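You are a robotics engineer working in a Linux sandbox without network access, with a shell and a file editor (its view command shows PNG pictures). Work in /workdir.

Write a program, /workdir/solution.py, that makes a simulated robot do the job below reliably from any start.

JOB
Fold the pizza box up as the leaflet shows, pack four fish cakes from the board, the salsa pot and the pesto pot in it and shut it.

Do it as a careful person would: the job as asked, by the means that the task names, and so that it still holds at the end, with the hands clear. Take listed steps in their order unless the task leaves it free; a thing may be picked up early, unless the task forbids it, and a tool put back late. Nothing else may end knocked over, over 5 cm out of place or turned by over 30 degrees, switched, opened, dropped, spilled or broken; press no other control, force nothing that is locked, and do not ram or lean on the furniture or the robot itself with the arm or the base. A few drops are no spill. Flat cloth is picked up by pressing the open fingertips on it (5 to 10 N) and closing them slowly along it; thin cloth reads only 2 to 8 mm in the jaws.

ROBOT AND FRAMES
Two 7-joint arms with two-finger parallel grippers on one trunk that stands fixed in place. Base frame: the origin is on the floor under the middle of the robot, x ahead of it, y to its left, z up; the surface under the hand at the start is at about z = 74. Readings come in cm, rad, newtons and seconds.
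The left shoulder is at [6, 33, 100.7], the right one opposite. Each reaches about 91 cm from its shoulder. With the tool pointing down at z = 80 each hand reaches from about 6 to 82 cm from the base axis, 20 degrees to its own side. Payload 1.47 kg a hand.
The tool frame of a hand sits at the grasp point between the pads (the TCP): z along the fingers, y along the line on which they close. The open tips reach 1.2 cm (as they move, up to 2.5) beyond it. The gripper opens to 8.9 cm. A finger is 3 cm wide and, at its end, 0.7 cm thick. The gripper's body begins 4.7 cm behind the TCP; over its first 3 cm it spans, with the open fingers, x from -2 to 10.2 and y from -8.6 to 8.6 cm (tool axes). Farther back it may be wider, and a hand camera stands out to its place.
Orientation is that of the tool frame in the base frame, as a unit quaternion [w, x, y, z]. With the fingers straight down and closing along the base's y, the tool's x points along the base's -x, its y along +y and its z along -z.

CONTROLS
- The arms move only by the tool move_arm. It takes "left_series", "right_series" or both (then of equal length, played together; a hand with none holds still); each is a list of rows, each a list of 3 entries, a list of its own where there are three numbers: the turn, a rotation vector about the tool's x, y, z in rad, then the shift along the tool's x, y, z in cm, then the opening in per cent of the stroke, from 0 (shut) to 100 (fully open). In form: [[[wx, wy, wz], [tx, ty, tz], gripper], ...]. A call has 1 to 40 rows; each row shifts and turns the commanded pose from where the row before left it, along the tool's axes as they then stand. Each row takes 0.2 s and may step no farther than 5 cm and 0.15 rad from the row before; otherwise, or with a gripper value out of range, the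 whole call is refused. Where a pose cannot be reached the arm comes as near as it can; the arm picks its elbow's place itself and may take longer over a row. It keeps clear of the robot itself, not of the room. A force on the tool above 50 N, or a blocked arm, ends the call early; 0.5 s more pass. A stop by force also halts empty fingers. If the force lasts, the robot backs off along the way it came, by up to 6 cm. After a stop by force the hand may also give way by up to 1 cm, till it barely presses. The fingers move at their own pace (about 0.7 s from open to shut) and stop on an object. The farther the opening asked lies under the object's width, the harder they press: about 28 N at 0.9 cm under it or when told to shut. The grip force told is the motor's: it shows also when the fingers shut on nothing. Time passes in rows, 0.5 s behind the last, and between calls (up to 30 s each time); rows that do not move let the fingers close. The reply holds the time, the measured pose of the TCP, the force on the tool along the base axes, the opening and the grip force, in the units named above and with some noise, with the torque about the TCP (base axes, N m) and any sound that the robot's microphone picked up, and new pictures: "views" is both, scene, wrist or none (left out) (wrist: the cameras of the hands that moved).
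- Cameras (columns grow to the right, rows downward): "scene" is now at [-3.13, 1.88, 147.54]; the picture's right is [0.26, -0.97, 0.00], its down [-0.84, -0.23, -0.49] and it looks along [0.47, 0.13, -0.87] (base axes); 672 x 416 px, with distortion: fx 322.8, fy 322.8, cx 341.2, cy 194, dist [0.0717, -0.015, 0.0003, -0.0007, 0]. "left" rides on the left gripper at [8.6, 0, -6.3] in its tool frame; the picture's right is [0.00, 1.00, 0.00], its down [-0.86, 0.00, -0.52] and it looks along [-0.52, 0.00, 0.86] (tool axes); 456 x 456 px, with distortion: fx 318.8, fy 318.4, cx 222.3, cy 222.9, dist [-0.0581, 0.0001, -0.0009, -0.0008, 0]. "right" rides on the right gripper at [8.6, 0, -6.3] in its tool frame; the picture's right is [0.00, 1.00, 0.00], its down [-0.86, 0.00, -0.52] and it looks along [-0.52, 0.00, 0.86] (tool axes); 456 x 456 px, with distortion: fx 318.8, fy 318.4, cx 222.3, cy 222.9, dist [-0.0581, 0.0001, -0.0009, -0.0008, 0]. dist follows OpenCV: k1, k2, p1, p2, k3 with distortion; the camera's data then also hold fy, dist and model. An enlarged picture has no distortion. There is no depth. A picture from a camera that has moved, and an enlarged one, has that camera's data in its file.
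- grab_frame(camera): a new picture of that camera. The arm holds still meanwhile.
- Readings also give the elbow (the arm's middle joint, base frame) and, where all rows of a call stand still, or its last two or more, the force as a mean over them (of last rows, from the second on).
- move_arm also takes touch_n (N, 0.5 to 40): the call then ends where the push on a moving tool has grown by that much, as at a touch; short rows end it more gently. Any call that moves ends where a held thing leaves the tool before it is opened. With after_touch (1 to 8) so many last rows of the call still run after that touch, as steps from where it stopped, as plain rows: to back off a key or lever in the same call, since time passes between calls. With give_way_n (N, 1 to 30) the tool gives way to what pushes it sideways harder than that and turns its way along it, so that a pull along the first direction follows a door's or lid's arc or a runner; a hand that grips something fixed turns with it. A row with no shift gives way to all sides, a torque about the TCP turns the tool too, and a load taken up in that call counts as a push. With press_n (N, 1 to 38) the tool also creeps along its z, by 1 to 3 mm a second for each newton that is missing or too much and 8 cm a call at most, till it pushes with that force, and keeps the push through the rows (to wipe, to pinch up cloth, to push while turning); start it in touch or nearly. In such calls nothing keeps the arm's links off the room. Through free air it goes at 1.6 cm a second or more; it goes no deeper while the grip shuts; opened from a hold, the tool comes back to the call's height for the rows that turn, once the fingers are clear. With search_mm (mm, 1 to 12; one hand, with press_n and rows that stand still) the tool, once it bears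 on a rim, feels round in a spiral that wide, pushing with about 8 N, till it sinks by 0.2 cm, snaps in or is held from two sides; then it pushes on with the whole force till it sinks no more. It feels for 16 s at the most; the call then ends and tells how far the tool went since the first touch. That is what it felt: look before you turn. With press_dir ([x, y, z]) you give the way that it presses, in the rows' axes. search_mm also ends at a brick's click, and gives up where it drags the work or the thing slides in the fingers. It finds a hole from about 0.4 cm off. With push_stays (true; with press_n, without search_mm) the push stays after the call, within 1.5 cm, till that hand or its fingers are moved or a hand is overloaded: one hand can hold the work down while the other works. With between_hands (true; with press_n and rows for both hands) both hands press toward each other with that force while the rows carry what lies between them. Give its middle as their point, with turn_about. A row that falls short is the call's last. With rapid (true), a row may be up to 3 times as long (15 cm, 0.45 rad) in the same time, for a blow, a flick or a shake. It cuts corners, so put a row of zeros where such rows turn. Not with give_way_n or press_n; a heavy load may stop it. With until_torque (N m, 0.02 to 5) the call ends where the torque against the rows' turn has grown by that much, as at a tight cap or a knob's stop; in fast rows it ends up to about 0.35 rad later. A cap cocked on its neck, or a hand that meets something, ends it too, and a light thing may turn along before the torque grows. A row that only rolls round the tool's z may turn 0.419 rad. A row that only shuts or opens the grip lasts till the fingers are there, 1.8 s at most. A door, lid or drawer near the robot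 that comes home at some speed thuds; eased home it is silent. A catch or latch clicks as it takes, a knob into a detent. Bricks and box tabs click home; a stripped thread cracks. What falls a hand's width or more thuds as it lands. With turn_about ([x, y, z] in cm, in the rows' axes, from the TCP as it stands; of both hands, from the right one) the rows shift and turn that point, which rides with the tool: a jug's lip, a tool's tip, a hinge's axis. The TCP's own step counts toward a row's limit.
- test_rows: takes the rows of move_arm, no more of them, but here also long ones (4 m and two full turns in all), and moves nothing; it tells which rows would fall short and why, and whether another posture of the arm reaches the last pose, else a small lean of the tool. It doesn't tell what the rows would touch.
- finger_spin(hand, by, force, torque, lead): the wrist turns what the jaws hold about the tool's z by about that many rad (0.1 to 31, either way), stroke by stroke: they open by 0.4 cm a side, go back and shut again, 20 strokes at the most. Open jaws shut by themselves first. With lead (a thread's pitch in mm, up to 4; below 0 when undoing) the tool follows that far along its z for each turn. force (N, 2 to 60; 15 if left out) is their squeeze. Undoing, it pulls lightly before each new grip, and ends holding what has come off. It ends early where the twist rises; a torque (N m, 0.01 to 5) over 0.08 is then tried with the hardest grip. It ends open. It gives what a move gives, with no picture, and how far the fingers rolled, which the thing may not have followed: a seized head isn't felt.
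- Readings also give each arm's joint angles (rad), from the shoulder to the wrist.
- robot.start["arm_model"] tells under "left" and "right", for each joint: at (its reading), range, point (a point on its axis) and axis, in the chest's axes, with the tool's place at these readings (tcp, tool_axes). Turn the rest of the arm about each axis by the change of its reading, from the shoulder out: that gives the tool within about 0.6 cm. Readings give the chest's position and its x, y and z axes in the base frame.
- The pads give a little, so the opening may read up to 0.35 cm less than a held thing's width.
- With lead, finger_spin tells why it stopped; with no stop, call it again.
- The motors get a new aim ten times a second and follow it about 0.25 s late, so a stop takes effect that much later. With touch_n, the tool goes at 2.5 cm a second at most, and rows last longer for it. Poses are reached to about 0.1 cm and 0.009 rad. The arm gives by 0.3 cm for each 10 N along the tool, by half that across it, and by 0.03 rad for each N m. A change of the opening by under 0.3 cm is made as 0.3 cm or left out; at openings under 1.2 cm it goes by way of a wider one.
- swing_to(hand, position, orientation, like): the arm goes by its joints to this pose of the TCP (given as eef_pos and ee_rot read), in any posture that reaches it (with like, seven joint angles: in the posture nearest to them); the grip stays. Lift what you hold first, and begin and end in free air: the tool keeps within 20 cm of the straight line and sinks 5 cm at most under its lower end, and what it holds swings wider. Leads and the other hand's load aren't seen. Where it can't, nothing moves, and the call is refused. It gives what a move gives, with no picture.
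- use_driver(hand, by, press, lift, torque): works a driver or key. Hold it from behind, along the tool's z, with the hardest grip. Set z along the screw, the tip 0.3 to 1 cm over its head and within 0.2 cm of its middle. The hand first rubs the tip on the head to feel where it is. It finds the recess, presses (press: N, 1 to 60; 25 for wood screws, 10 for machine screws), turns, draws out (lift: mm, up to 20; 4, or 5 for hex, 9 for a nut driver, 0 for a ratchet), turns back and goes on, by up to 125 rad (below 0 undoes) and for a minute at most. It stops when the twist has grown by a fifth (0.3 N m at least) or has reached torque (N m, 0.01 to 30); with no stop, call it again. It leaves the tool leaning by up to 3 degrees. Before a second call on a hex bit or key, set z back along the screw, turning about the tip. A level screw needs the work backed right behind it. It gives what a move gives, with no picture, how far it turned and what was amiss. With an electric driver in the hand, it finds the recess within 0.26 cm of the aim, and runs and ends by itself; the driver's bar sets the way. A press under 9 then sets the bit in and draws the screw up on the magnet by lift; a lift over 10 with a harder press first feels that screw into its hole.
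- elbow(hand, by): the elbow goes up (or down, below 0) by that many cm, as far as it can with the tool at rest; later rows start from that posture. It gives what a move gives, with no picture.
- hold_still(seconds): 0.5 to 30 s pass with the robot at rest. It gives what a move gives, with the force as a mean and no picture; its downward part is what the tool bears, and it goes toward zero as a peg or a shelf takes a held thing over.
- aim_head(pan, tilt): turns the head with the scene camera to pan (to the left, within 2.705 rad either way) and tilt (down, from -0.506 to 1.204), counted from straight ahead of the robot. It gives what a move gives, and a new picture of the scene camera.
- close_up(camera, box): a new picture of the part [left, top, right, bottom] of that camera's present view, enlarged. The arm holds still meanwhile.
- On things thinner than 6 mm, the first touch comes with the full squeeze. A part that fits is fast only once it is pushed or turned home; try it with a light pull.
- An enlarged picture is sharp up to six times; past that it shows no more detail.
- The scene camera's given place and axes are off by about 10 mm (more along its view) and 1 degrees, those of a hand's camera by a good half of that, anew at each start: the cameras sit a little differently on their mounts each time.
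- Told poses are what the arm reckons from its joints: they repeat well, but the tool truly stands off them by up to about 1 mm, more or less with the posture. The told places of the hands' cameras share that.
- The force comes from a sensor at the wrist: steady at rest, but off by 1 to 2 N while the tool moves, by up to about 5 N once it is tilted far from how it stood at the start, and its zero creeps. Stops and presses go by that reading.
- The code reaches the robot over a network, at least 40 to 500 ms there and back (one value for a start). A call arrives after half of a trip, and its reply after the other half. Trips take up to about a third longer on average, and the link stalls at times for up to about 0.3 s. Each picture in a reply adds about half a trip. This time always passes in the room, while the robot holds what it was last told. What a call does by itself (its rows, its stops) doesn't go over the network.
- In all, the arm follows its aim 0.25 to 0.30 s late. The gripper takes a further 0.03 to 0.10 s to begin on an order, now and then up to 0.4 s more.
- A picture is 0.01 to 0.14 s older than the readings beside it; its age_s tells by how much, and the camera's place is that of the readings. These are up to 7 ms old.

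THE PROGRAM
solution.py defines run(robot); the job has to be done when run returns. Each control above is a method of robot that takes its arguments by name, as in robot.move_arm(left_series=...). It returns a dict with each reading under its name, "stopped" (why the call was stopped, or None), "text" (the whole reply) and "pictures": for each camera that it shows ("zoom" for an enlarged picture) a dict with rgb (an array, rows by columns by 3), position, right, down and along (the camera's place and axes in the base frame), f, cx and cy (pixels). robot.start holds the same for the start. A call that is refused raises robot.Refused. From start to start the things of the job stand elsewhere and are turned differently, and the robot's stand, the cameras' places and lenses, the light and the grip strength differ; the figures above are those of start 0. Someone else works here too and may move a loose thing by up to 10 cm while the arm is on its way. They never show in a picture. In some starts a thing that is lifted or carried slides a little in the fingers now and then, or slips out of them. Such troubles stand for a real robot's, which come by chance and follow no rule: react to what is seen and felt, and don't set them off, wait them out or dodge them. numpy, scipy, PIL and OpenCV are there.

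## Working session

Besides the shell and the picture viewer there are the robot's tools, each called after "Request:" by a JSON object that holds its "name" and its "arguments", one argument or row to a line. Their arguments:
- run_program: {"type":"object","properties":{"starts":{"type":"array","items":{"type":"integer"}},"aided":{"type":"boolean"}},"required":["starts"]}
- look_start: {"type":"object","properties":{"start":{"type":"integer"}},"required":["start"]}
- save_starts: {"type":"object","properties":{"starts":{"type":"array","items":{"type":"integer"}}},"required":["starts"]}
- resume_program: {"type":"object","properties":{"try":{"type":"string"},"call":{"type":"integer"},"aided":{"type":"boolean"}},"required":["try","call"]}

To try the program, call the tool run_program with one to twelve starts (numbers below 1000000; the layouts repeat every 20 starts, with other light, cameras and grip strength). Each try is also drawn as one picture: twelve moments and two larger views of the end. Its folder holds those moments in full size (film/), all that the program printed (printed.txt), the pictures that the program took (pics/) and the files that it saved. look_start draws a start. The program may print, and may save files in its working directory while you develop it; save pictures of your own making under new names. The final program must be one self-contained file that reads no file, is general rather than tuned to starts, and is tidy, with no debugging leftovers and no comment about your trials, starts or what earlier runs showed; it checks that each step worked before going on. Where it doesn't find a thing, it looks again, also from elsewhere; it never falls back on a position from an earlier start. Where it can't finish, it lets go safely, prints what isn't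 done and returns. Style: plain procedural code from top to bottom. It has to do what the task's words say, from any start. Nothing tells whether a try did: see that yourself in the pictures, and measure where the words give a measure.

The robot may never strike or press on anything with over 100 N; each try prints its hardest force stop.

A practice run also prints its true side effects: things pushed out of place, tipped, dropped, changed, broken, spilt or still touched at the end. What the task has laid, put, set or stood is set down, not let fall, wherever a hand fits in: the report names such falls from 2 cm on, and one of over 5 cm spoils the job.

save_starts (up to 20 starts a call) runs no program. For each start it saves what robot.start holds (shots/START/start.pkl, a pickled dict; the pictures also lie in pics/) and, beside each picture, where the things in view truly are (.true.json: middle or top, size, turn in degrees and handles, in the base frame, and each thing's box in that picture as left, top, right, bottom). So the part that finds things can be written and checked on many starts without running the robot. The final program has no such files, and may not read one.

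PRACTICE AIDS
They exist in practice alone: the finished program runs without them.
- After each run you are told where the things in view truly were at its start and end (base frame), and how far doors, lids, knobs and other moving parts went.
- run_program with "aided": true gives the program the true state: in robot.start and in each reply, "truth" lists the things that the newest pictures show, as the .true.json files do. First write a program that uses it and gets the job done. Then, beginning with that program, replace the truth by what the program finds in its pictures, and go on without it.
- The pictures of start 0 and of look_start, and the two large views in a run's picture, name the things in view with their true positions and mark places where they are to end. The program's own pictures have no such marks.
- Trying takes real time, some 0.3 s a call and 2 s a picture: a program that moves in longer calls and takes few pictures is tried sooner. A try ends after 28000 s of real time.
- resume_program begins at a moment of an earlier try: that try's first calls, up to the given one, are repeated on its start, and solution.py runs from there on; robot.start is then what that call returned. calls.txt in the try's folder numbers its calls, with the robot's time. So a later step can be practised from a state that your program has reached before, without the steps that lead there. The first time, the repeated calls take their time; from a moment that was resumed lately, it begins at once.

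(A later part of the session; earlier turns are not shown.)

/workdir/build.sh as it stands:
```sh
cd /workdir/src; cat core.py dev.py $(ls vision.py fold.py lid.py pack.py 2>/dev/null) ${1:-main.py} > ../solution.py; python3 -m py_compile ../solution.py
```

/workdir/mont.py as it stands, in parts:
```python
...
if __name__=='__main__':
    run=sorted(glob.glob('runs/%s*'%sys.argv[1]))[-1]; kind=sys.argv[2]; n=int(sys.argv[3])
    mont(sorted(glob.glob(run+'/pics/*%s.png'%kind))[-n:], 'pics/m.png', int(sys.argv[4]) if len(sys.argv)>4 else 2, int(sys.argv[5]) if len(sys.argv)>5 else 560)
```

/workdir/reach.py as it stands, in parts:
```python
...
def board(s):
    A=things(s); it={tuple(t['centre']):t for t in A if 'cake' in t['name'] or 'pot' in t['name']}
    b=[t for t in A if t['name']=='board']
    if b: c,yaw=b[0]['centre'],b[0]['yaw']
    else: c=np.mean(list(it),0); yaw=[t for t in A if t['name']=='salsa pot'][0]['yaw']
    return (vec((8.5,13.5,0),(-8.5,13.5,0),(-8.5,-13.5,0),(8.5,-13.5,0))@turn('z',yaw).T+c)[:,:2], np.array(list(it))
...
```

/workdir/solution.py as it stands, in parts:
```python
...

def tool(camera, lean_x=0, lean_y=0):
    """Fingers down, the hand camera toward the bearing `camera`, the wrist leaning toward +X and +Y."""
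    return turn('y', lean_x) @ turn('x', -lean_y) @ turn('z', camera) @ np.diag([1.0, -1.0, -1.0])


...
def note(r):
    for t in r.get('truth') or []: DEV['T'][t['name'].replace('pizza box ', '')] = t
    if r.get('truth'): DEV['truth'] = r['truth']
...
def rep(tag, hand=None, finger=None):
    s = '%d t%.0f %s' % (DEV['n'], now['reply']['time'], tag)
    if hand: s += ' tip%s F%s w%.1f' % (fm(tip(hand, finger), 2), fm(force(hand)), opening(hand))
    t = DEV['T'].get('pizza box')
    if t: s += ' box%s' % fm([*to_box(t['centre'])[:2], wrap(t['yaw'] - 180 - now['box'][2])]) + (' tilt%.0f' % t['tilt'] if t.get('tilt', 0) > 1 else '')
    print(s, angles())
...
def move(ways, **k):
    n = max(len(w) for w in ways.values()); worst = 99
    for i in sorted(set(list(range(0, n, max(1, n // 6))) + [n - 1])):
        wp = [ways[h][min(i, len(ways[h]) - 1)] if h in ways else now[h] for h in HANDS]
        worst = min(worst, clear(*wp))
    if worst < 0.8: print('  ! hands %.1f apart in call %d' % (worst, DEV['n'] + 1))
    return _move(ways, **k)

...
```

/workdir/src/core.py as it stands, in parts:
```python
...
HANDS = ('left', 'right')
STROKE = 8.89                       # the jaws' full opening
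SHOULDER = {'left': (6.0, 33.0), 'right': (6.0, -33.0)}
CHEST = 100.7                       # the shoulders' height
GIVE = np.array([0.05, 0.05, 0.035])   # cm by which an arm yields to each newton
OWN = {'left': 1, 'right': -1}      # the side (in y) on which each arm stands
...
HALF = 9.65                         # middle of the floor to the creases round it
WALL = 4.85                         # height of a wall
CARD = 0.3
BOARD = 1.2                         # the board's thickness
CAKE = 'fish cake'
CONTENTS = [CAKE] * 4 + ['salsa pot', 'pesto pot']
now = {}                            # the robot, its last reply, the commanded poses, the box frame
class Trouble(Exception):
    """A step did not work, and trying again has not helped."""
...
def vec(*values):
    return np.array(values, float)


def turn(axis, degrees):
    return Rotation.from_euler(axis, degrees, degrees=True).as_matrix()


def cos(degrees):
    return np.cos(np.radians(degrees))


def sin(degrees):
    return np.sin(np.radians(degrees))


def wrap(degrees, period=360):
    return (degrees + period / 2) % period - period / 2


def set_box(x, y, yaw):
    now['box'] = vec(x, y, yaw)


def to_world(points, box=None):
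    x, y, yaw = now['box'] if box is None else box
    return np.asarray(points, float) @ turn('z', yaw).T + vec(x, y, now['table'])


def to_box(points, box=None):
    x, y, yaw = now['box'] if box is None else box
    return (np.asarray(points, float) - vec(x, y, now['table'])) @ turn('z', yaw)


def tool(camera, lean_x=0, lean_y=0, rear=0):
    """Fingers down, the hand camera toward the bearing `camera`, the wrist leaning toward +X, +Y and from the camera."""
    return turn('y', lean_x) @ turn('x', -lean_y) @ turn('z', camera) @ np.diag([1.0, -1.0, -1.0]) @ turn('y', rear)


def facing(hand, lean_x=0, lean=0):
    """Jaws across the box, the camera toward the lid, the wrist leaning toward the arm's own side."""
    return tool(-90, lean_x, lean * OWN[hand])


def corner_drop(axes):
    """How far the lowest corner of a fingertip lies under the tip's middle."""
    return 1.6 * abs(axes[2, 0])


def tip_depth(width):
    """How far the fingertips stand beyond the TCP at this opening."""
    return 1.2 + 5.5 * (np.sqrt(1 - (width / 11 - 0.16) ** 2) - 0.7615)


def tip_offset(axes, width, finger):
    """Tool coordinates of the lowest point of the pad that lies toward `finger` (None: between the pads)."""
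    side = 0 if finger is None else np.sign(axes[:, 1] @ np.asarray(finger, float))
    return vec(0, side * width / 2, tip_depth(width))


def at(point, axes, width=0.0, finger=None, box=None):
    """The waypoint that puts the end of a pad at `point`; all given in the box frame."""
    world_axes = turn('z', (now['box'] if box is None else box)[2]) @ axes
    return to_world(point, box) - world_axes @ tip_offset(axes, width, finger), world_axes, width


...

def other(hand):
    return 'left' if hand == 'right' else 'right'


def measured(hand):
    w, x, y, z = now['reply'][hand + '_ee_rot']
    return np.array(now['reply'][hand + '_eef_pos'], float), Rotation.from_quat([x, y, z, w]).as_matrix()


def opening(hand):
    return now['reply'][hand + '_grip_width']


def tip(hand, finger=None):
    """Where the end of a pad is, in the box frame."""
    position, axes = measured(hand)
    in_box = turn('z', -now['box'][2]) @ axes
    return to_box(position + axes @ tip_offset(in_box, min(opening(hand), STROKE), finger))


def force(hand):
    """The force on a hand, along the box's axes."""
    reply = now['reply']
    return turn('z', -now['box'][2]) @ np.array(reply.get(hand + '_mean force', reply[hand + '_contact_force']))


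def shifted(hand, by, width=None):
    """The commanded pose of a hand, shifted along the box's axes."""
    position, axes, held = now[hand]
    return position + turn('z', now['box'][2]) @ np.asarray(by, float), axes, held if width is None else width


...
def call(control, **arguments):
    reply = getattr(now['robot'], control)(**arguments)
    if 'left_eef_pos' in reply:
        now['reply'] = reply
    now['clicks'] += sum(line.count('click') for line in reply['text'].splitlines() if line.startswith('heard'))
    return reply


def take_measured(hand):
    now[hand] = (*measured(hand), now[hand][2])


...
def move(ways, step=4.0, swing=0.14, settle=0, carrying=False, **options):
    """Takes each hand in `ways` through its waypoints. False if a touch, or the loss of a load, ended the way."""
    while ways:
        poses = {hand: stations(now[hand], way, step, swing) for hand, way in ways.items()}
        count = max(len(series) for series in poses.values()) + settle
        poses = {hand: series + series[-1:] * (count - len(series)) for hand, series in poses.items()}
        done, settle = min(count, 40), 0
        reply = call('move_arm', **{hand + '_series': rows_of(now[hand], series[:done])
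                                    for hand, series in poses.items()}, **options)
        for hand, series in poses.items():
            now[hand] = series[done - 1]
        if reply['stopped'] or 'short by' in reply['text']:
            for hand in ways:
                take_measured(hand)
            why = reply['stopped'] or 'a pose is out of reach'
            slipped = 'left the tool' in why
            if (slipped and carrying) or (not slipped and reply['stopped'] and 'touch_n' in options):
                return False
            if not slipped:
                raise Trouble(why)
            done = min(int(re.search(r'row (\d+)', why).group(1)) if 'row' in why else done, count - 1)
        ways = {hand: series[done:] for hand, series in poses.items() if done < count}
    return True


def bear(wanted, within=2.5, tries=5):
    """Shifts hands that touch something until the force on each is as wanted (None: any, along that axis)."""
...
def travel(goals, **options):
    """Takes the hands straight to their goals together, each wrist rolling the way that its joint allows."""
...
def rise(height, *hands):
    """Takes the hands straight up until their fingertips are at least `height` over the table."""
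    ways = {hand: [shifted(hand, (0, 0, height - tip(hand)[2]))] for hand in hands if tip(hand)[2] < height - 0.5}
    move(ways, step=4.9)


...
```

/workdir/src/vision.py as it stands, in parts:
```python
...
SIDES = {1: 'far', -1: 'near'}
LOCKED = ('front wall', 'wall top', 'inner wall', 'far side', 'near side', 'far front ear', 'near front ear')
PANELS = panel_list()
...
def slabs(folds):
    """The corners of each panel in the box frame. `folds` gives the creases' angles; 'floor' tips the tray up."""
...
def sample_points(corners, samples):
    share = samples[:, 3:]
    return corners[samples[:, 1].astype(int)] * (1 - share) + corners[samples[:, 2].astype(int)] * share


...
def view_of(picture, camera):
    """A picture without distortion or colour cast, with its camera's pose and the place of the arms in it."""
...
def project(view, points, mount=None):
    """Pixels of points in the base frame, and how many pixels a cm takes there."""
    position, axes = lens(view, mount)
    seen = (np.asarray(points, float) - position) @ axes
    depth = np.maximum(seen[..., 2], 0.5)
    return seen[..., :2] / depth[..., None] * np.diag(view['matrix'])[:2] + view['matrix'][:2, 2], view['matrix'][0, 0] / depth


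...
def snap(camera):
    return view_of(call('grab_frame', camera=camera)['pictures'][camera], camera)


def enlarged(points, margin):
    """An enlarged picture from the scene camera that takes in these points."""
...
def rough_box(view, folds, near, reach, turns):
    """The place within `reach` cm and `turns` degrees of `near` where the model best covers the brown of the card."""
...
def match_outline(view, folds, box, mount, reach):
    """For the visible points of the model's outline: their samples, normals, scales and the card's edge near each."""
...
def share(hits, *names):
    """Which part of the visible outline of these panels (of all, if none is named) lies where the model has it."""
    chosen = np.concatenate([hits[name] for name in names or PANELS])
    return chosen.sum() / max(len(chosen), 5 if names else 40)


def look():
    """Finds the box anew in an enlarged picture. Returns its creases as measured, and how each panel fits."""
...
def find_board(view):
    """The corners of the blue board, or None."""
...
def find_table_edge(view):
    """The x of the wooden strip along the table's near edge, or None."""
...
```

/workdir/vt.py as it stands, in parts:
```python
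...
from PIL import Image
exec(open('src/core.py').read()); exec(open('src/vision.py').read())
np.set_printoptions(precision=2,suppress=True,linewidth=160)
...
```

```bash
cd /workdir && python3 - <<'E'
p='src/core.py'; s=open(p).read()
s=s.replace('''def tool(camera, lean_x=0, lean_y=0, rear=0):
    """Fingers down, the hand camera toward the bearing `camera`, the wrist leaning toward +X, +Y and from the camera."""
    return turn('y', lean_x) @ turn('x', -lean_y) @ turn('z', camera) @ np.diag([1.0, -1.0, -1.0]) @ turn('y', rear)
''','''def tool(camera, lean_x=0, lean_y=0):
    """Fingers down, the hand camera toward the bearing `camera`, the wrist leaning toward +X and +Y."""
    return turn('y', lean_x) @ turn('x', -lean_y) @ turn('z', camera) @ np.diag([1.0, -1.0, -1.0])
''')
s=s.replace('''def corner_drop(axes):
    """How far the lowest corner of a fingertip lies under the tip's middle."""
    return 1.6 * abs(axes[2, 0])


''','')
a=s.index('def at(point'); b=s.index('def other(hand)')
s=s[:a]+'''def at(point, axes, width=0.0, finger=None, rear=0, box=None):
    """The waypoint that puts the end of a pad at `point`; all given in the box frame.

    With `rear` the wrist leans back from the camera by that angle, and a corner of the pad takes its end's place."""
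    offset = tip_offset(axes, width, finger)
    axes = turn('z', (now['box'] if box is None else box)[2]) @ axes
    leant = axes @ turn('y', rear)
    return to_world(point, box) - FINGER / 2 * sin(rear) * axes[:, 2] - leant @ offset, leant, width


def least_rear(hand, *waypoints, least=0):
    """The least `rear` that brings these waypoints well within the arm's reach."""
    def stretch(position, axes):
        arm = vec(*SHOULDER[hand], CHEST) - position + 24.7 * axes[:, 2]
        return np.hypot(np.linalg.norm(np.cross(arm, axes[:, 2])) - 7.6, arm @ axes[:, 2])

    for rear in range(least, 45, 3):
        if all(stretch(position, axes @ turn('y', rear)) < 62.5 for position, axes, _ in waypoints):
            return rear
    return 45


'''+s[b:]
s=s.replace('''STROKE = 8.89                       # the jaws' full opening
''','''STROKE = 8.89                       # the jaws' full opening
FINGER = 3.2                        # a finger's width
''')
a=s.index('def tip(hand'); b=s.index('def force(hand)')
s=s[:a]+'''def tip(hand):
    """The point between the ends of the pads, in the box frame."""
    position, axes = measured(hand)
    return to_box(position + axes[:, 2] * tip_depth(min(opening(hand), STROKE)))


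def beyond(hand, waypoint):
    """How far a hand stands from a waypoint, along the box's axes."""
    return to_box(measured(hand)[0]) - to_box(waypoint[0])


'''+s[b:]
open(p,'w').write(s)
E
cat > src/fold.py <<'E'

# ---------------------------------------------------------------- laying the blank out

def gap_to(polygon, points):
    """The least distance of the points from a polygon; below 0 where one lies inside."""
    contour = np.asarray(polygon, np.float32)
    return min(-cv2.pointPolygonTest(contour, (float(point[0]), float(point[1])), True) for point in points)


def clear_of_board(box, corners, gap):
    """The place `box`, shifted to the right until the area round these corners keeps `gap` from the board."""
    box = vec(*box)
    hull = cv2.convexHull(np.asarray(corners, np.float32)[:, :2].copy())[:, 0]
    hull = np.column_stack([hull, np.zeros(len(hull))])
    while min(gap_to(now['board'], to_world(hull, box)), gap_to(to_world(hull, box)[:, :2], now['board'])) < gap:
        box[1] -= 0.5
    return box


def blank_place():
    """Square to the robot, near the table's edge, with room for a finger between the blank and the board."""
    corners = np.concatenate(slabs({}) + [vec((-2, 22.5, 0), (2, 22.5, 0))])
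    return clear_of_board((max(now['edge'] + 17.5, 36), -14, 0), corners, 1.8)


def look_round(view):
    """Notes the board and the table's edge where the view shows them. True if both are known."""
    for name, found in (('board', find_board(view)), ('edge', find_table_edge(view))):
        if found is not None:
            now[name] = found
    return 'board' in now and 'edge' in now


def survey():
    """With the hands out of the way, finds the blank, the board and the table's edge."""
    travel({hand: (vec(36, 49 * OWN[hand] - 3, now['table'] + 26), tool(-90), STROKE) for hand in HANDS})
    for pan, tilt in ((0.0, 1.0), (0.25, 0.9), (-0.25, 1.1)):
        view = now['scene'] = view_of(call('aim_head', pan=pan, tilt=tilt)['pictures']['scene'], 'scene')
        box, _, mounts, hits = fit_box([view], {}, rough_box(view, {}, vec(45, -15, 0), 35, 90), cameras=['scene'])
        if share(hits) > 0.7:
            now.update(box=box, mounts=mounts)
            if look_round(view):
                return
    raise Trouble('the blank, the board or the edge of the table was not found')


def press_down(spots, newtons, beside=None):
    """Presses shut fingers on the card at each hand's (x, y, axes), with a look at the box before and after.

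    `beside` is a point and axes at which the other hand waits. Returns a function that gives a hand's pose."""
    def pose(hand, height, box=None):
        x, y, axes = spots[hand]
        touch = CARD + FINGER / 2 * abs(axes[2, 0]) + 0.6 * abs(axes[2, 1])
        return at((x, y, touch + height), axes, rear=rears.get(hand, 0), box=box)

    def in_place():
        look()
        return all(np.linalg.norm(beyond(hand, pose(hand, 0))[:2]) < 1.5 for hand in spots)

    for attempt in range(5):
        rears = {}
        rears = {hand: least_rear(hand, pose(hand, 0), pose(hand, 8)) for hand in spots}
        goals = {hand: pose(hand, 8) for hand in spots}
        for hand in set(HANDS) - set(spots) if beside else ():
            goals[hand] = at(*beside, rear=least_rear(hand, at(*beside)))
        travel(goals)
        if not in_place():
            continue
        heights = (4.5, 1.5, 0.6, 0.1, -0.3, -0.15 - 0.02 * newtons)
        move({hand: [pose(hand, height) for height in heights] for hand in spots}, settle=2)
        if bear({hand: (0, 0, newtons) for hand in spots}, within=5) and in_place():
            return pose
        rise(9, *spots)
    raise Trouble('the card could not be held down')


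def drag_blank():
    """Slides the flat blank to its place under the fingertips of both hands."""
    pose = press_down({'left': (0, 10, facing('left', 0, 18)), 'right': (2, -28, facing('right', 0, 18))}, 15)
    depth = {hand: now[hand][0][2] - pose(hand, 0)[0][2] for hand in HANDS}
    start, goal, corners = now['box'], blank_place(), np.concatenate(slabs({}))
    away = start - 1.5 * np.append(turn('z', start[2])[:2, 1], 0)
    count = int(max(np.linalg.norm((goal - away)[:2]) / 1.2, abs(goal[2] - away[2]) / 3)) + 2
    places = [start] + [clear_of_board(box, corners, 0.8) for box in np.linspace(away, goal, count)]
    move({hand: [pose(hand, depth[hand], box) for box in places] for hand in HANDS}, step=1.6, settle=2)
    set_box(*goal)
    rise(9, *HANDS)


def calibrate():
    """Learns how the three cameras sit on their mounts, from views of the flat blank."""
    for attempt in range(3):
        hover = (0, 12, 22), facing('left')
        travel({'left': at(*hover, STROKE, rear=least_rear('left', at(*hover), least=21)),
                'right': at((0, -28, 24), facing('right'), STROKE)}, settle=2)
        look()
        views = [snap('left'), snap('right')]
        for point, camera in (((2, -10, 24), 0), ((0, 4, 24), 90)):
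            travel({'left': at((0, 38, 24), facing('left', 0, 18), STROKE), 'right': at(point, tool(camera), STROKE)}, settle=2)
            views.append(snap('right'))
        travel({'right': at((0, -34, 22), facing('right', 0, 18), STROKE)}, settle=2)
        views.append(enlarged(to_world(np.concatenate(slabs({}))), 4))
        box, _, mounts, hits = fit_box(views, {}, now['box'], cameras=list(now['mounts']))
        if share(hits) > 0.8:
            now.update(box=box, mounts=mounts)
            return look_round(snap('scene'))
    raise Trouble('the views of the blank do not agree')


def lay_out():
    survey()
    drag_blank()
    calibrate()
    for attempt in range(3):
        x, y, yaw = now['box'] - blank_place()
        if -0.8 < x < 2 and -2 < y < 1 and abs(yaw) < 3:
            return
        drag_blank()
        look()
    raise Trouble('the blank would not slide into place')


# ---------------------------------------------------------------- folding the tray

def hold(hand, x, y, lean_x, lean=18, beside=None):
    """Holds the card down with shut fingers until that hand is moved again."""
    press_down({hand: (x, y, facing(hand, lean_x, lean))}, 31, beside)


def fold_panel(hand, name, wide, along, over):
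    """Lifts a flat panel by its edge, folds it to `over` degrees and lets the crease set. The other hand holds."""
    out = vec(*PANELS[name][2], 0)
    hinge, jaws, rear = vec(*PANELS[name][1], 0) @ out, min(wide + 2.3, STROKE), 0

    def pose(reach, z, tilt=4.5, width=jaws):
        axes = facing(hand, out[0] * tilt) if out[0] else tool(0, 0, out[1] * tilt)
        return at(out * reach + along * np.abs(out[[1, 0, 2]]) + vec(0, 0, z), axes, width, out, rear)

    def arc(angle, radius, tilt, width=jaws):
        return pose(hinge + radius * cos(angle) + 0.15 * sin(angle), radius * sin(angle) - 0.15 * min(cos(angle), 0),
                    tilt, width)

    rear = least_rear(hand, pose(hinge + wide + 1, 8), pose(hinge + wide, 0), arc(over, wide, 12, 2.5))
    travel({hand: pose(hinge + wide + 1, 8)})
    for push in range(14, 20):
        # One pad, just clear of the table, presses on the card's edge and takes it up by friction.
        move({hand: [pose(hinge + wide + 1, z) for z in (4, 2, 0.7, 0.2, -0.1)]}, settle=2)
        move({hand: [shifted(hand, -out * x) for x in (0.5, 0.9, 1.2, 1 + 0.06 * push)]}, settle=2)
        bear({hand: [push * x if x else None for x in out[:2]] + [2], other(hand): (None, None, 33)}, within=3)
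        hinge += beyond(hand, pose(hinge + wide, 0)) @ out
        give = beyond(hand, now[hand]) @ out
        move({hand: [arc(a, wide - give, 4.5) for a in (12 / wide, 28 / wide, 12, 17, 23, 29, 36, 43)]}, settle=2)
        lifted = force(hand) @ out > 16 / wide
        move({hand: [arc(30, wide + 0.8, 4.5), pose(hinge + wide + 1, 1.5)]})
        if lifted:
            break
    else:
        raise Trouble(f'the {name} would not come up')
    move({hand: [pose(hinge + wide + x, z, 11) for x, z in ((1, 1), (1, 0.25), (1, 0.2), (0.3, 0.2), (-0.1, 0.2), (-0.3, 0.25))]})
    way = [(11, 0.9, jaws), (19, 0.87, jaws), (28, 0.83, jaws), (38, 0.79, jaws), (49, 0.76, 5.5), (61, 0.74, 5),
           (75, 0.72, 4), (90, 0.72, 3)]
    way = [arc(a, wide * r, 11, width) for a, r, width in way if a <= over]
    move({hand: way}, settle=2)
    if force(hand) @ out < 6 / wide:
        raise Trouble(f'the {name} slid off the finger')
    if over > 90:
        move({hand: [arc(a, wide * 0.76 - 0.1, 12, 2.5) for a in np.linspace(90, over, 7)[1:]]}, settle=2)
    call('hold_still', seconds=5)
    back = [(145, 2.5), (130, 3), (110, 4), (90, 5), (60, jaws), (40, jaws), (25, jaws)]
    move({hand: [arc(a, wide * 0.78, 12, width) for a, width in back if over / 3 < a < over]
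          + [pose(hinge + wide + 1, 4), pose(hinge + wide + 1, 8)]})
    now['folds'][name] = 0.57 * over


def fold_ear(hand, side, end, seconds=0, lean_x=0):
    """Sweeps an ear (end +1: front, -1: back) inward with one finger and squeezes it toward its side wall."""
    name, rear = f"{SIDES[side]} {'front' if end > 0 else 'back'} ear", 0

    def pose(x, y, width, z=2.2):
        return at((side * x, end * y, z - FINGER / 2 * sin(rear)), facing(hand, lean_x), width, (-side, 0, 0), rear)

    rear = least_rear(hand, pose(13.6, 13, 0, 9), pose(7.2, 7.2, 5))
    travel({hand: pose(13.6, 13, 0, 9)})
    sweep = ((13.6, 13, 0), (10, 13, 1), (7.6, 12.3, 4), (7.2, 10.8, 5), (7.2, 8.5, 5), (7.6, 7.2, 4.4))
    move({hand: [pose(*point) for point in sweep]}, step=1.6)
    move({hand: [pose(9.85 - width, 7.2, width) for width in (2.6, 2.2)]}, settle=3)
    if seconds:
        call('hold_still', seconds=seconds)
    move({hand: [pose(7.6, 7.2, 4.4), pose(7.2, 8.5, 5), pose(7.2, 11, 5), pose(7.2, 14, 5), pose(7.2, 14, 5, 9)]})
    now['folds'][name] = 82


def fold_sides():
    for side, hand in ((1, 'right'), (-1, 'left')):
        along = 1.5 * OWN[hand]
        hold(other(hand), -4 * side, -along, -12 * side, beside=((12.5 * side, along, 9), facing(hand)))
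        fold_panel(hand, SIDES[side] + ' side', WALL, along, 148)
        rise(9, other(hand))


def fold_front_ears():
    hold('right', 0, -3, 0, beside=((-13, 14, 10), facing('left')))
    fold_ear('left', -1, 1)
    fold_ear('left', 1, 1)


def fold_front_wall():
    look()
    fold_panel('left', 'front wall', 9.95, 0, 66)


def roll_inner_wall():
    """One finger backs the front wall while the other rolls the inner wall over it; a press sets the tabs."""
    rear = 0

    def pose(y, z, lean=0, width=0):
        return at((0, HALF + y, z), tool(0, 0, lean), width, (0, -1, 0), rear)

    def follow(points, **options):
        move({'left': [pose(*point) for point in points]}, **options)

    look()
    rear, clicks = least_rear('left', pose(-2.4, 1, 0, 2.6), pose(-1.8, 7, 0, 3)), now['clicks']
    follow([(13, 12, 10), (11.5, 4, 10)])
    follow([(9.5, 4.0, 10), (7.5, 5.3, 15), (5, 6.9, 25, 1), (2.8, 7.8, 35, 3), (0.8, 8.2, 42, 4.8),
            (-0.7, 8.0, 46, 5.6), (-2.0, 7.5, 47, 5.4), (-3.1, 6.8, 44, 4.6)], step=1.5, settle=2)
    follow([(-3.3, 5.6, 30, 4.05), (-3.1, 4.6, 17, 3.45), (-2.8, 3.4, 0, 3.0), (-2.4, 2.2, 0, 2.6), (-2.4, 1.0, 0, 2.6)],
           step=0.5, settle=2)
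    follow([(-2.1, 1.1, 0, 2.3), (-1.7, 1.3, 0, 1.9), (-1.3, 1.5, 0, 1.5), (-0.9, 1.6, 0, 1.1), (-0.35, 1.7)],
           step=0.25, settle=3)
    follow([(-1.8, 1.6, 0, 3)] * 3)
    follow([(-1.8, 7, 0, 3), (-0.4, 7), (-0.4, 6)])
    follow([(-0.4, 4.5)], step=0.4, settle=3)
    follow([(-0.4, 8)])
    if now['clicks'] < clicks + 2:
        raise Trouble('the tabs did not click into their slots')
    now['folds'].update(dict.fromkeys(LOCKED, 90))


def fold_back_ears():
    """The left hand takes the tray by its front wall, slides it nearer and holds it while the right hand folds."""
    rear = 0

    def pose(z, width, box=None):
        return at((0, HALF - 0.35, z), tool(0), width, rear=rear, box=box)

    look()
    corners = vec((10.5, 10.5), (-10.5, 10.5), (-14, -37), (14, -37), (-3, 15), (3, 15))
    goal = clear_of_board((max(now['edge'] + 16, 37), -6, 0), corners, 1)
    rear = least_rear('left', pose(2.2, 0), pose(9, 4))
    travel({'left': pose(9, 4)})
    move({'left': [pose(2.2, 4), pose(2.2, 0.9)]})
    move({'left': [(*now['left'][:2], 0)]}, settle=2)
    if opening('left') < 0.4:
        raise Trouble('the front wall is not between the fingers')
    rise(9, 'right')
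    move({'left': [(*pose(2.2, 0.9, goal)[:2], 0)]}, step=1.5, swing=0.05, settle=2)
    set_box(*goal)
    look()
    fold_ear('right', 1, -1, 3)
    fold_ear('right', -1, -1, 3, 12)
E
cat > src/lid.py <<'E'


# ---------------------------------------------------------------- folding the lid

def tipped(point, angle):
    """A point of the tray when that is tipped up by `angle` about the back crease."""
    pivot = vec(0, -HALF, CARD / 2)
    return pivot + turn('x', angle) @ (np.asarray(point, float) - pivot)


def fold_back_wall():
    """With the lid held flat, tips the tray up until the back wall stands square to its floor."""
    face, rear = HALF + 0.6, 0

    def pose(angle, outward):
        return at(tipped((0, face + outward, 3.6), angle), tool(0, 0, np.interp(angle, (0, 90), (42, 15))), rear=rear)

    hold('right', 2.5, -24, 25)
    move({'left': [(*now['left'][:2], 4)] * 3})
    rise(10, 'left')
    look()
    rear = least_rear('left', pose(90, 0), pose(60, 0))
    travel({'left': at((0, face + 3, 10), tool(0, 0, 42), rear=rear)})
    move({'left': [pose(0, 2.5), pose(0, 0.5)]})
    move({'left': [pose(0, -0.3)]}, step=0.5, settle=2)
    if not bear({'left': (None, 8, None)}, within=2):
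        raise Trouble('the finger does not bear on the front wall')
    face += beyond('left', pose(0, 0))[1]
    move({'left': [pose(a, -0.35) for a in (3, 8, 15, 22, 30, 38, 45, 52, 60, 68, 75, 80, 85, 90)]}, step=1.5, settle=2)
    call('hold_still', seconds=5)
    move({'left': [pose(a, -0.3) for a in (82, 75, 68, 60, 52, 45, 38)]}, step=1.5, settle=2)
    move({'left': [pose(38, 0.4), pose(38, 4)]}, step=0.7, settle=2)
    now['folds']['floor'] = 35
    move({'left': [shifted('left', (0, 0, 3))]})


def set_tray_down():
    """The right hand takes the lid by its far wing and lets it rise until the tray stands on the table."""
    def pose(angle, width, back=0.0):
        axes = turn('x', -angle) @ tool(-90, 0, -15)
        return at(tipped((9.0, -21.5, 1.9), -angle) - axes[:, 2] * back, axes, width)

    travel({'right': pose(0, 4, 7)})
    move({'right': [pose(0, 4), pose(0, 0.9)]})
    move({'right': [(*now['right'][:2], 0)]}, settle=2)
    move({'left': [shifted('left', by) for by in ((0, 0, 5), (0, 4, 14), (0, 12, 20))]})
    travel({'left': at((0, 18, 22), facing('left', 0, 18))})
    move({'right': [pose(a, 0) for a in (5, 10, 16, 22, 28, 34, 39)]}, step=1.2, settle=2)
    move({'right': [(*now['right'][:2], 3.5)] * 3})
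    move({'right': [pose(39, 3.5, 8)]})
    move({'right': [shifted('right', (0, -15, 8))]})
    del now['folds']['floor']
    now['folds']['back wall'] = 38


def fold_wings_and_flap():
    travel({'left': at((-10, -6, 19), facing('left', -3, 10), 4)})
    look()
    fold_panel('left', 'near wing', 3.98, -24, 165)
    hold('left', -3, -22, -16, 28)
    rise(9, 'right')
    fold_panel('right', 'far wing', 3.98, -23.5, 168)
    move({'right': [shifted('right', (0, -10, 1))]})
    fold_panel('right', 'flap', 4.0, -1, 100)
    look()
    set_tray_down()


# ---------------------------------------------------------------- shutting the box

def lid_point(lid, radius, off):
    """A point `off` over the middle plane of the lid, when that is turned by `lid` degrees from upright."""
    return vec(0, -HALF, 4.95) + radius * vec(0, sin(lid), cos(lid)) + off * vec(0, -cos(lid), sin(lid))


def shut_lid():
    """The right hand folds the lid over and backs the box; the left tucks the flap in and presses the lid home."""
    def front(y, z, lean=50):
        return at((0, y, z), tool(0, 0, lean))

    def on_flap(lid, flap, lean, off=0.0):
        point = lid_point(lid, 18.35, 0) + 2.5 * vec(0, sin(lid + flap), cos(lid + flap))
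        point[1] -= np.interp(flap, (57, 80, 100), (0, 0.5, 0.7))
        return at(point + (0.2 + off) * vec(0, -cos(lid + flap), sin(lid + flap)), tool(0, 0, lean))

    def behind(point, lean, width=0.0):
        return at(point, tool(0, 0, -lean), width, (0, 1, 0))

    def astride(lid):
        """One fingertip on the lid, the other on the back wall."""
        top = lid_point(lid, 7.3 + (lid - 68) * 0.035, 0.2)
        return behind(top, np.degrees(np.arccos((top[1] + 9.85) / 8.3)), 8.3)

    rise(12, 'left')
    travel({'left': front(16, 12), 'right': behind((0, -42, 24), 50)})
    look()
    travel({'left': front(14, 10), 'right': behind((0, -42, 14), 50)})
    move({'left': [front(13, 4), front(10.3, 4)], 'right': [behind((0, -38, 3.2), 55)]}, step=3)
    move({'right': [behind((0, -23, 3.2), 58)]})
    move({'right': [behind(tipped((0, -HALF - 12, -0.4), -a), 62) for a in (35, 50, 62, 74, 83, 90)]}, step=1.5, settle=2)
    move({'right': [behind(lid_point(a, 7.3, 0.3), np.interp(a, (0, 30, 68), (62, 55, 18)))
                    for a in (8, 16, 24, 32, 40, 48, 56, 62, 68)]}, step=1, swing=0.08, settle=2)
    move({'right': [behind(lid_point(68, 7.3, 0.2), 17, width) for width in (1.5, 3, 4.5, 6, 7.2, 8.3, 8.3)] + [astride(68)]},
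         swing=0.07, settle=2)
    move({'left': [front(15, 5), front(15, 12), on_flap(68, 57, 50, 2)]})
    move({'left': [on_flap(68, flap, 55) for flap in (60, 75, 88, 100)]}, step=0.5, settle=2)
    move({'left': [on_flap(lid, 100, 58) for lid in (72, 76, 79)]}, step=0.5, settle=2)
    move({'right': [astride(77), astride(81)]}, step=0.6, swing=0.06, settle=2)
    move({'left': [shifted('left', (0, 2, 0.5))]}, step=0.6, settle=2)
    move({'left': [front(11, 10, 35), front(6, 10, 30), front(6, 7.5, 30)]})
    move({'left': [front(6, 5.25, 30)]}, step=0.4, settle=2)
    call('hold_still', seconds=5)
    move({'right': [shifted('right', (0, -0.5, 1.5)), shifted('right', (0, -4, 8))]}, step=1)
    move({'left': [front(6, 7, 30)]}, step=1)
    move({'left': [front(20, 18, 30)], 'right': [shifted('right', (0, -12, 6))]})
    now['folds'].update(dict.fromkeys(('back wall', 'lid', 'flap', 'far wing', 'near wing', 'far back ear', 'near back ear'), 90))
    look()
E
cat > src/pack.py <<'E'


# ---------------------------------------------------------------- packing

SLOTS = [vec(x, y) for y in (-5.65, -0.3, 5.05) for x in (3.7, -3.7)]


def item_pose(place, height, width, rear):
    """The left hand round an item whose foot is `height` over the table at `place` (base frame)."""
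    return at((*to_box((*place, 0))[:2], height + 0.35), facing('left'), width, rear=rear)


def look_down(place):
    """The items round `place`, seen by the left hand's camera from straight above."""
    position, axes, width = item_pose(place, 6, 6.6, 21)
    position[:2] += place - (position + axes @ (8.6, 0, -6.3))[:2]
    travel({'left': (position, axes, width)}, settle=2)
    return find_items(snap('left'), place, 8)


def all_items():
    """The items in and round the box and on the board, seen from the head."""
    travel({'left': at((0, 42, 22), facing('left', 0, 18), 6.6)})
    corners = np.concatenate([to_world(slabs({})[0])[:, :2], now['board']])
    view = enlarged(np.column_stack([corners, np.full(len(corners), now['table'])]), 8)
    return find_items(view, (corners.min(axis=0) + corners.max(axis=0)) / 2, 40)


def in_tray(place):
    return np.abs(to_box((*place, 0))[:2]).max() < HALF


def pack_item(kind, place, slot):
    """Takes an item to its slot, low all the way. False if it was not found, not gripped or lost."""
    found = [spot for seen, spot, _ in look_down(place) if seen == kind and np.linalg.norm(spot - place) < 3.5]
    if not found:
        return False
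    place, goal = found[0], to_world((*slot, 0))[:2]
    foot = CARD if in_tray(place) else BOARD if gap_to(now['board'], [place]) < 0 else 0
    grip = 4.45 if kind == CAKE else 4.8
    rear = least_rear('left', item_pose(place, 6, grip, 0), item_pose(goal, 6, grip, 0), least=15)

    def pose(spot, height, width=grip):
        return item_pose(spot, height, width, rear)

    move({'left': [pose(place, 5.5, 6.6), pose(place, foot + 0.8, 6.6), pose(place, foot, 6.6)]}, step=3)
    move({'left': [pose(place, foot, 5.3), pose(place, foot)]}, settle=3)
    if now['reply']['left_finger_force'] < 0.8:
        move({'left': [pose(place, foot, 6.6)] * 2 + [pose(place, 6, 6.6)]})
        return False
    line = np.linspace(place, goal, int(np.linalg.norm(goal - place) / 1.5) + 2)
    out = np.abs(to_box(np.column_stack([line, np.zeros(len(line))]))[:, :2]).max(axis=1)
    heights = np.interp(out, (4, 5.2, 14.5, 18), (1.5, 5.9, 5.9, BOARD + 0.9))
    heights[np.argmin(out):] = heights.min(where=out == out.min(), initial=5.9)
    way = [pose(spot, height) for spot, height in zip(line, heights)] + [pose(goal, 1.1), pose(goal, 0.6), pose(goal, CARD)]
    if not move({'left': way}, step=2, settle=2, carrying=True):
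        rise(7, 'left')
        return False
    move({'left': [pose(goal, CARD, 5.6)]}, settle=2)
    move({'left': [pose(goal, 6, 5.6)]})
    return True


def pack():
    look()
    for attempt in range(8):
        items = all_items()
        look()
        packed = [to_box((*place, 0))[:2] for _, place, _ in items if in_tray(place)]
        if len(packed) == len(CONTENTS):
            return
        free = [slot for slot in SLOTS if all(np.linalg.norm(slot - spot) > 3.5 for spot in packed)]
        waiting = sorted((item for item in items if not in_tray(item[1])), key=lambda item: np.linalg.norm(item[1] - now['box'][:2]))
        for (kind, place, _), slot in zip(waiting, free):
            if not pack_item(kind, place, slot):
                break
    raise Trouble('not everything is in the box')
E
cat > src/main.py <<'E'


# ---------------------------------------------------------------- the job

STEPS = [('lay the blank out', lay_out), ('fold the side walls up', fold_sides), ('fold the front ears in', fold_front_ears),
         ('fold the front wall up', fold_front_wall), ('roll the inner wall into its slots', roll_inner_wall),
         ('fold the back ears in', fold_back_ears), ('fold the back wall up', fold_back_wall),
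         ('fold the wings and the flap in', fold_wings_and_flap), ('pack the box', pack), ('shut the box', shut_lid)]


def let_go():
    """Opens whatever grips and takes both hands up, clear of the work."""
    for hand in HANDS:
        take_measured(hand)
        try:
            move({hand: [(*now[hand][:2], min(opening(hand) + 1.2, STROKE))] * 3})
            rise(18, hand)
        except (Trouble, now['robot'].Refused) as trouble:
            print(f'The {hand} hand could not be raised: {trouble}')


def run(robot):
    begin(robot)
    for number, (_, step) in enumerate(STEPS):
        try:
            step()
        except (Trouble, robot.Refused) as trouble:
            let_go()
            print(f'Stopped: {trouble}. Not done:', '; '.join(words for words, _ in STEPS[number:]))
            return
    print('The box is folded, packed and shut.')
E
cat > src/dev.py <<'E'


# ---------------------------------------------------------------- DEV
import sys as _sys, pickle as _pickle, base64 as _b64, traceback as _tb
LOG = open('log.txt', 'w'); BRIEF = open('brief.txt', 'w')
DEV = {'n': 0, 'T': {}, 'A': {}, 'truth': []}
def fm(v, d=1): return '[' + ' '.join('%.*f' % (d, x) for x in np.ravel(v)) + ']'
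def say(*a, loud=False):
    print(*a, file=BRIEF, flush=True)
    if loud: print(*a)
def note(r):
    for t in r.get('truth') or []:
        DEV['T'][t['name'].replace('pizza box ', '')] = t
        if 'now' in t: DEV['A'][''.join(w[0] for w in t['name'].split()[2:])] = t['now']
    if r.get('truth'): DEV['truth'] = r['truth']
def angles(every=False):
    A = DEV['A']; old = DEV.setdefault('shown', {})
    out = ' '.join('%s=%.0f' % (k, v) for k, v in sorted(A.items()) if abs(v - (0 if every else old.get(k, 0))) > 1.5)
    old.update({k: v for k, v in A.items() if abs(v - old.get(k, 0)) > 1.5})
    return out
def box_error():
    t = DEV['T'].get('pizza box')
    if not t: return ''
    return 'box%s' % fm([*to_box(t['centre'])[:2], wrap(t['yaw'] - 180 - now['box'][2])], 2) + (' tilt%.0f' % t['tilt'] if t.get('tilt', 0) > 1 else '')
def where():
    f = _sys._getframe(1); names = []
    while f:
        n = f.f_code.co_name
        if n not in ('call', 'move', 'where', 'run', '<lambda>', 'wrapped', 'follow', 'dev_look', 'dev_move', 'dev_call', 'travel') and f.f_code.co_filename == _FILE: names.append('%s:%d' % (n, f.f_lineno))
        f = f.f_back
    return '<'.join(names[:2])
_FILE = _sys._getframe().f_code.co_filename
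_call = call
def dev_call(control, **k):
    r = _call(control, **k); DEV['n'] += 1; note(r)
    print('#', DEV['n'], control, {a: b for a, b in k.items() if 'series' not in a}, {a: len(b) for a, b in k.items() if 'series' in a}, file=LOG); print(r['text'], file=LOG, flush=True)
    if 'left_eef_pos' in r:
        hs = [h for h in HANDS if h + '_series' in k] or HANDS
        say(DEV['n'], 't%.0f' % r['time'], where(), *['%s%s F%s w%.1f g%.1f' % (h[0].upper(), fm(tip(h)), fm(force(h)), opening(h), r[h + '_finger_force']) for h in hs], angles())
    for l in r['text'].split('\n'):
        if 'short by' in l or 'heard' in l or ('stopped' in l and 'touch_n' not in k): say('  !', DEV['n'], where(), l[:150], loud='click' not in l)
    return r
call = dev_call
_fit = fit_box
def fit_box(views, folds, box, loose=(), cameras=()):
    f = _fit(views, folds, box, loose, cameras); DEV['fit'] = f
    DEV['pics'] = DEV.get('pics', 0) + 1
    try:
        ims = []
        for v in views:
            im = np.clip(v['rgb'] * 200 * (1 - 0.3 * v['hidden'][..., None]), 0, 255).astype(np.uint8).copy()
            m = f[2][v['camera']]; smp, n, sc, e = match_outline(v, f[1], f[0], m, 0.3)
            if len(smp):
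                px = project(v, to_world(sample_points(np.concatenate(slabs(f[1])), smp), f[0]), m)[0]
                for p, q, k in zip(px, e, sc): cv2.circle(im, (int(p[0] + .5), int(p[1] + .5)), 1, (0, 255, 0) if np.linalg.norm(p - q) / k < 0.22 else (255, 0, 0), -1)
            ims.append(cv2.resize(im, (int(im.shape[1] * 416 / im.shape[0]), 416)))
        cv2.imwrite('fit%04d.jpg' % DEV['n'], np.concatenate(ims, 1)[..., ::-1])
    except Exception as e: say('draw', e)
    keep = now['box']; now['box'] = f[0]
    say('   fit', DEV['n'], where(), fm(f[0]), 'share %.2f/%d' % (share(f[3]), sum(map(len, f[3].values()))), box_error(), ' '.join('%s=%.0f(%d/%d)' % (''.join(w[0] for w in n.split()), f[1][n], f[3][n].sum(), len(f[3][n])) for n in loose))
    now['box'] = keep
    return f
_items = find_items
def find_items(view, middle, reach):
    it = _items(view, middle, reach)
    def err(k, p):
        c = [p - t['centre'][:2] for t in DEV['truth'] if t['name'] == k]
        return fm(min(c, key=np.linalg.norm), 2) if c else ''
    say('   items', DEV['n'], *['%s%s a%.1f e%s' % (k[0], fm(to_box((*p, 0))[:2]), a, err(k, p)) for k, p, a in it])
    return it
def hand_boxes(w):
    d = tip_depth(w); k = 5.3 + 3.3 * w / 8.89; B = []
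    for s in (1, -1):
        for (y0, y1, z0, z1) in ((w / 2, w / 2 + .6, d - .9, d), (w / 2, w / 2 + 1.33, d - 4.05, d - .9), (w / 2, (w / 2 + 1.33 + k) / 2, d - 5.2, d - 3.6), (w / 4, k, -7.0, d - 5.2)):
            B.append(((-1.6, min(s * y0, s * y1), z0), (1.6, max(s * y0, s * y1), z1)))
    B += [((-2.2, -5.2, -7.7), (2.2, 5.2, -4.9)), ((-3.7, -5.2, -15), (3.7, 5.2, -7.7)), ((-6, -1.5, -12.5), (-3.3, 1.5, -8)), ((3, -.7, -10), (8, .7, -7)), ((7, -1.7, -9.5), (10.4, 1.7, -5)), ((-4.5, -4.5, -27), (4.5, 4.5, -15))]
    return np.array(B)
_G = np.array([(a, b, c) for a in np.linspace(0, 1, 4) for b in np.linspace(0, 1, 4) for c in np.linspace(0, 1, 4) if {a, b, c} & {0, 1}])
def hand_points(wp):
    B = hand_boxes(wp[2]); return (B[:, None, 0] + _G[None] * (B[:, None, 1] - B[:, None, 0])).reshape(-1, 3) @ wp[1].T + wp[0]
def sdist(P, wp):
    B = hand_boxes(wp[2]); q = ((P - wp[0]) @ wp[1])[:, None]
    e = np.maximum(B[None, :, 0] - q, q - B[None, :, 1]); return np.linalg.norm(np.maximum(e, 0), axis=2) + np.minimum(e.max(2), 0)
def clear(a, b):
    if np.linalg.norm(a[0] - b[0]) > 30: return 20
    return min(sdist(hand_points(a), b).min(), sdist(hand_points(b), a).min())
_move = move
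def dev_move(ways, **k):
    if ways:
        n = max(len(w) for w in ways.values()); worst = 99
        for i in sorted(set(list(range(0, n, max(1, n // 5))) + [n - 1])):
            worst = min(worst, clear(*[ways[h][min(i, len(ways[h]) - 1)] if h in ways else now[h] for h in HANDS]))
        if worst < 0.8: say('  ! hands %.1f apart in call %d' % (worst, DEV['n'] + 1), where())
    return _move(ways, **k)
move = dev_move
def shot(point, size=16):
    enlarged(to_world([point]), size)
def wrap_step(number, step):
    def wrapped():
        state = {k: v for k, v in now.items() if k not in ('robot', 'reply')}
        if 'scene' in state: state['scene'] = {k: v for k, v in state['scene'].items() if np.size(v) < 50}
        _pickle.dump((DEV['n'], state, DEV['A']), open('state%d.pkl' % number, 'wb'))
        say('== step', number, step.__name__, 'call', DEV['n'])
        try: step()
        except Exception:
            say('FAILED at', DEV['n'], step.__name__, box_error(), angles(True), loud=True); say(_tb.format_exc()[-700:])
            if 'scene' in now: shot((0, -8, 3), 22)
            raise
        say('== done', number, 't%.0f' % now['reply']['time'], fm(now['box']), box_error(), angles(True))
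        if number == STOP: raise SystemExit
    return wrapped
RESUME, FIRST, STOP = None, 0, 99
#SETTINGS
STEPS = [(w, wrap_step(i, s)) for i, (w, s) in enumerate(STEPS)][FIRST:]
_begin = begin
def begin(robot):
    _begin(robot); note(robot.start)
    if RESUME:
        DEV['n'], state, A = _pickle.loads(_b64.b64decode(RESUME)); now.update(state); DEV['A'] = dict(A, **DEV['A'])
_run = run
def run(robot):
    try: _run(robot)
    except SystemExit: pass
    print('t%.0f' % now['reply']['time'], DEV['n'], angles(True))
E
cat > build.py <<'E'
"""build.py [final] | [stop=N] [from=RUN:STEP] [extra=file]"""
import sys,glob,base64,pickle,py_compile
a=dict(x.split('=') if '=' in x else (x,1) for x in sys.argv[1:])
s=''.join(open('src/%s.py'%n).read() for n in 'core vision fold pack lid main'.split())
if 'final' not in a:
    st=''
    if 'from' in a:
        r,k=a['from'].split(':'); d=sorted(glob.glob('runs/%s*'%r))[-1]; b=open('%s/state%s.pkl'%(d,k),'rb').read()
        st+='RESUME, FIRST = %r, %s\n'%(base64.b64encode(b).decode(),k); print('resume',d,'call',pickle.loads(b)[0])
    if 'stop' in a: st+='STOP = %s\n'%a['stop']
    if 'extra' in a: st+=open(a['extra']).read()
    s+=open('src/dev.py').read().replace('#SETTINGS',st)
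open('solution.py','w').write(s); py_compile.compile('solution.py',doraise=True)
E
rm build.sh; python3 build.py stop=4 && python3 -m pyflakes solution.py 2>&1 | head
```

```text
python3.13: No module named pyflakes
```

Request:
{"name": "run_program", "arguments": {
  "starts": [0],
  "aided": true
}}

```text
start 0: the program ran to its end; ended at 196 s after 104 calls; force stops 0; side effects: none; picture: runs/056_start0/film.png
truly, at the start (base frame, cm): pizza box middle [36.3, -8.8, 74.1], turned -178.0 degrees; fish cake middle [44.7, 29.6, 76.2], turned 169.0 degrees; pizza box inside top [36.3, -9.0, 74.3], turned -178.0 degrees; fish cake middle [34.0, 35.1, 76.2], turned 19.0 degrees; fish cake middle [36.8, 26.9, 76.2], turned 119.0 degrees; fish cake middle [41.9, 37.8, 76.2], turned 69.0 degrees; salsa pot middle [39.7, 18.4, 76.5], turned -161.0 degrees; pesto pot middle [47.6, 21.1, 76.5], turned -141.0 degrees; pizza box left front ear middle [47.8, 3.9, 74.1], turned to -0.0 degrees (shut 90.0, open 0.0); pizza box left side middle [48.3, -8.4, 74.1], turned to 0.0 degrees (shut 90.0, open 0.0); pizza box front wall middle [35.8, 3.2, 74.1], turned to -0.0 degrees (shut 90.0, open 0.0); pizza box wall top middle [35.7, 6.0, 74.1], turned to -0.0 degrees (shut 90.0, open 0.0); pizza box inner wall middle [35.6, 8.7, 74.1], turned to 0.0 degrees (shut 90.0, open 0.0); pizza box left back ear middle [48.8, -20.4, 74.1], turned to 0.0 degrees (shut 90.0, open 0.0); pizza box back wall middle [36.8, -20.9, 74.1], turned to -0.0 degrees (shut 90.0, open 0.0); board middle [40.8, 28.1, 74.6], turned -161.0 degrees
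truly, at the end (base frame, cm): pizza box middle [37.0, -13.2, 74.2], turned 178.0 degrees; fish cake middle [44.7, 29.6, 76.2], turned 169.0 degrees; pizza box inside top [37.0, -13.4, 74.3], turned 178.0 degrees; fish cake middle [34.0, 35.1, 76.2], turned 19.0 degrees; fish cake middle [36.8, 26.9, 76.2], turned 119.0 degrees; fish cake middle [41.9, 37.8, 76.2], turned 69.0 degrees; salsa pot middle [39.7, 18.4, 76.5], turned -161.0 degrees; pesto pot middle [47.6, 21.1, 76.5], turned -141.0 degrees; pizza box inner wall middle [37.3, -2.3, 79.9], turned to 65.7 degrees (shut 90.0, open 0.0); pizza box wall top middle [37.4, -0.5, 78.2], turned to 27.6 degrees (shut 90.0, open 0.0); pizza box front wall middle [37.3, -2.0, 76.0], turned to 51.0 degrees (shut 90.0, open 0.0); pizza box left front ear middle [44.4, -3.7, 77.0], turned to 81.3 degrees (shut 90.0, open 0.0); pizza box right front ear middle [30.2, -3.3, 76.9], turned to 83.9 degrees (shut 90.0, open 0.0); pizza box right side middle [27.0, -12.9, 76.5], turned to 82.4 degrees (shut 90.0, open 0.0); pizza box left side middle [47.0, -13.6, 76.5], turned to 81.5 degrees (shut 90.0, open 0.0); pizza box back wall middle [36.5, -25.3, 74.2], turned to -0.0 degrees (shut 90.0, open 0.0)
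truly, parts that move: pizza box left front ear turns from 90 (shut) to 0 (open) degrees: -0 at the start, -10.6 to 151.1 on the way, 81.3 at the end; pizza box left side turns from 90 (shut) to 0 (open) degrees: 0 at the start, 0 to 139.6 on the way, 81.5 at the end; pizza box front wall turns from 90 (shut) to 0 (open) degrees: -0 at the start, -0 to 91.9 on the way, 51 at the end; pizza box wall top turns from 90 (shut) to 0 (open) degrees: -0 at the start, -0 to 57.4 on the way, 27.6 at the end; pizza box inner wall turns from 90 (shut) to 0 (open) degrees: 0 at the start, -1.6 to 121.8 on the way, 65.7 at the end; pizza box left back ear turns from 90 (shut) to 0 (open) degrees: 0 at the start, -10.6 to 0 on the way, -0.6 at the end; pizza box back wall turns from 90 (shut) to 0 (open) degrees: -0 at the start, -0 to -0 on the way, -0 at the end; pizza box lid flap turns from 90 (shut) to 0 (open) degrees: 0 at the start, 0 to 0.1 on the way, 0.1 at the end
FAILED at 99 roll_inner_wall box[0.03 0.02 0.11] fw=51 iw=66 lfe=81 ls=82 rfe=84 rs=82 wt=28
Stopped: the tabs did not click into their slots. Not done: roll the inner wall into its slots; fold the back ears in; fold the back wall up; fold the wings and the flap in; pack the box; shut the box
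t196 104 fw=51 iw=66 lfe=81 ls=82 rfe=84 rs=82 wt=28
```

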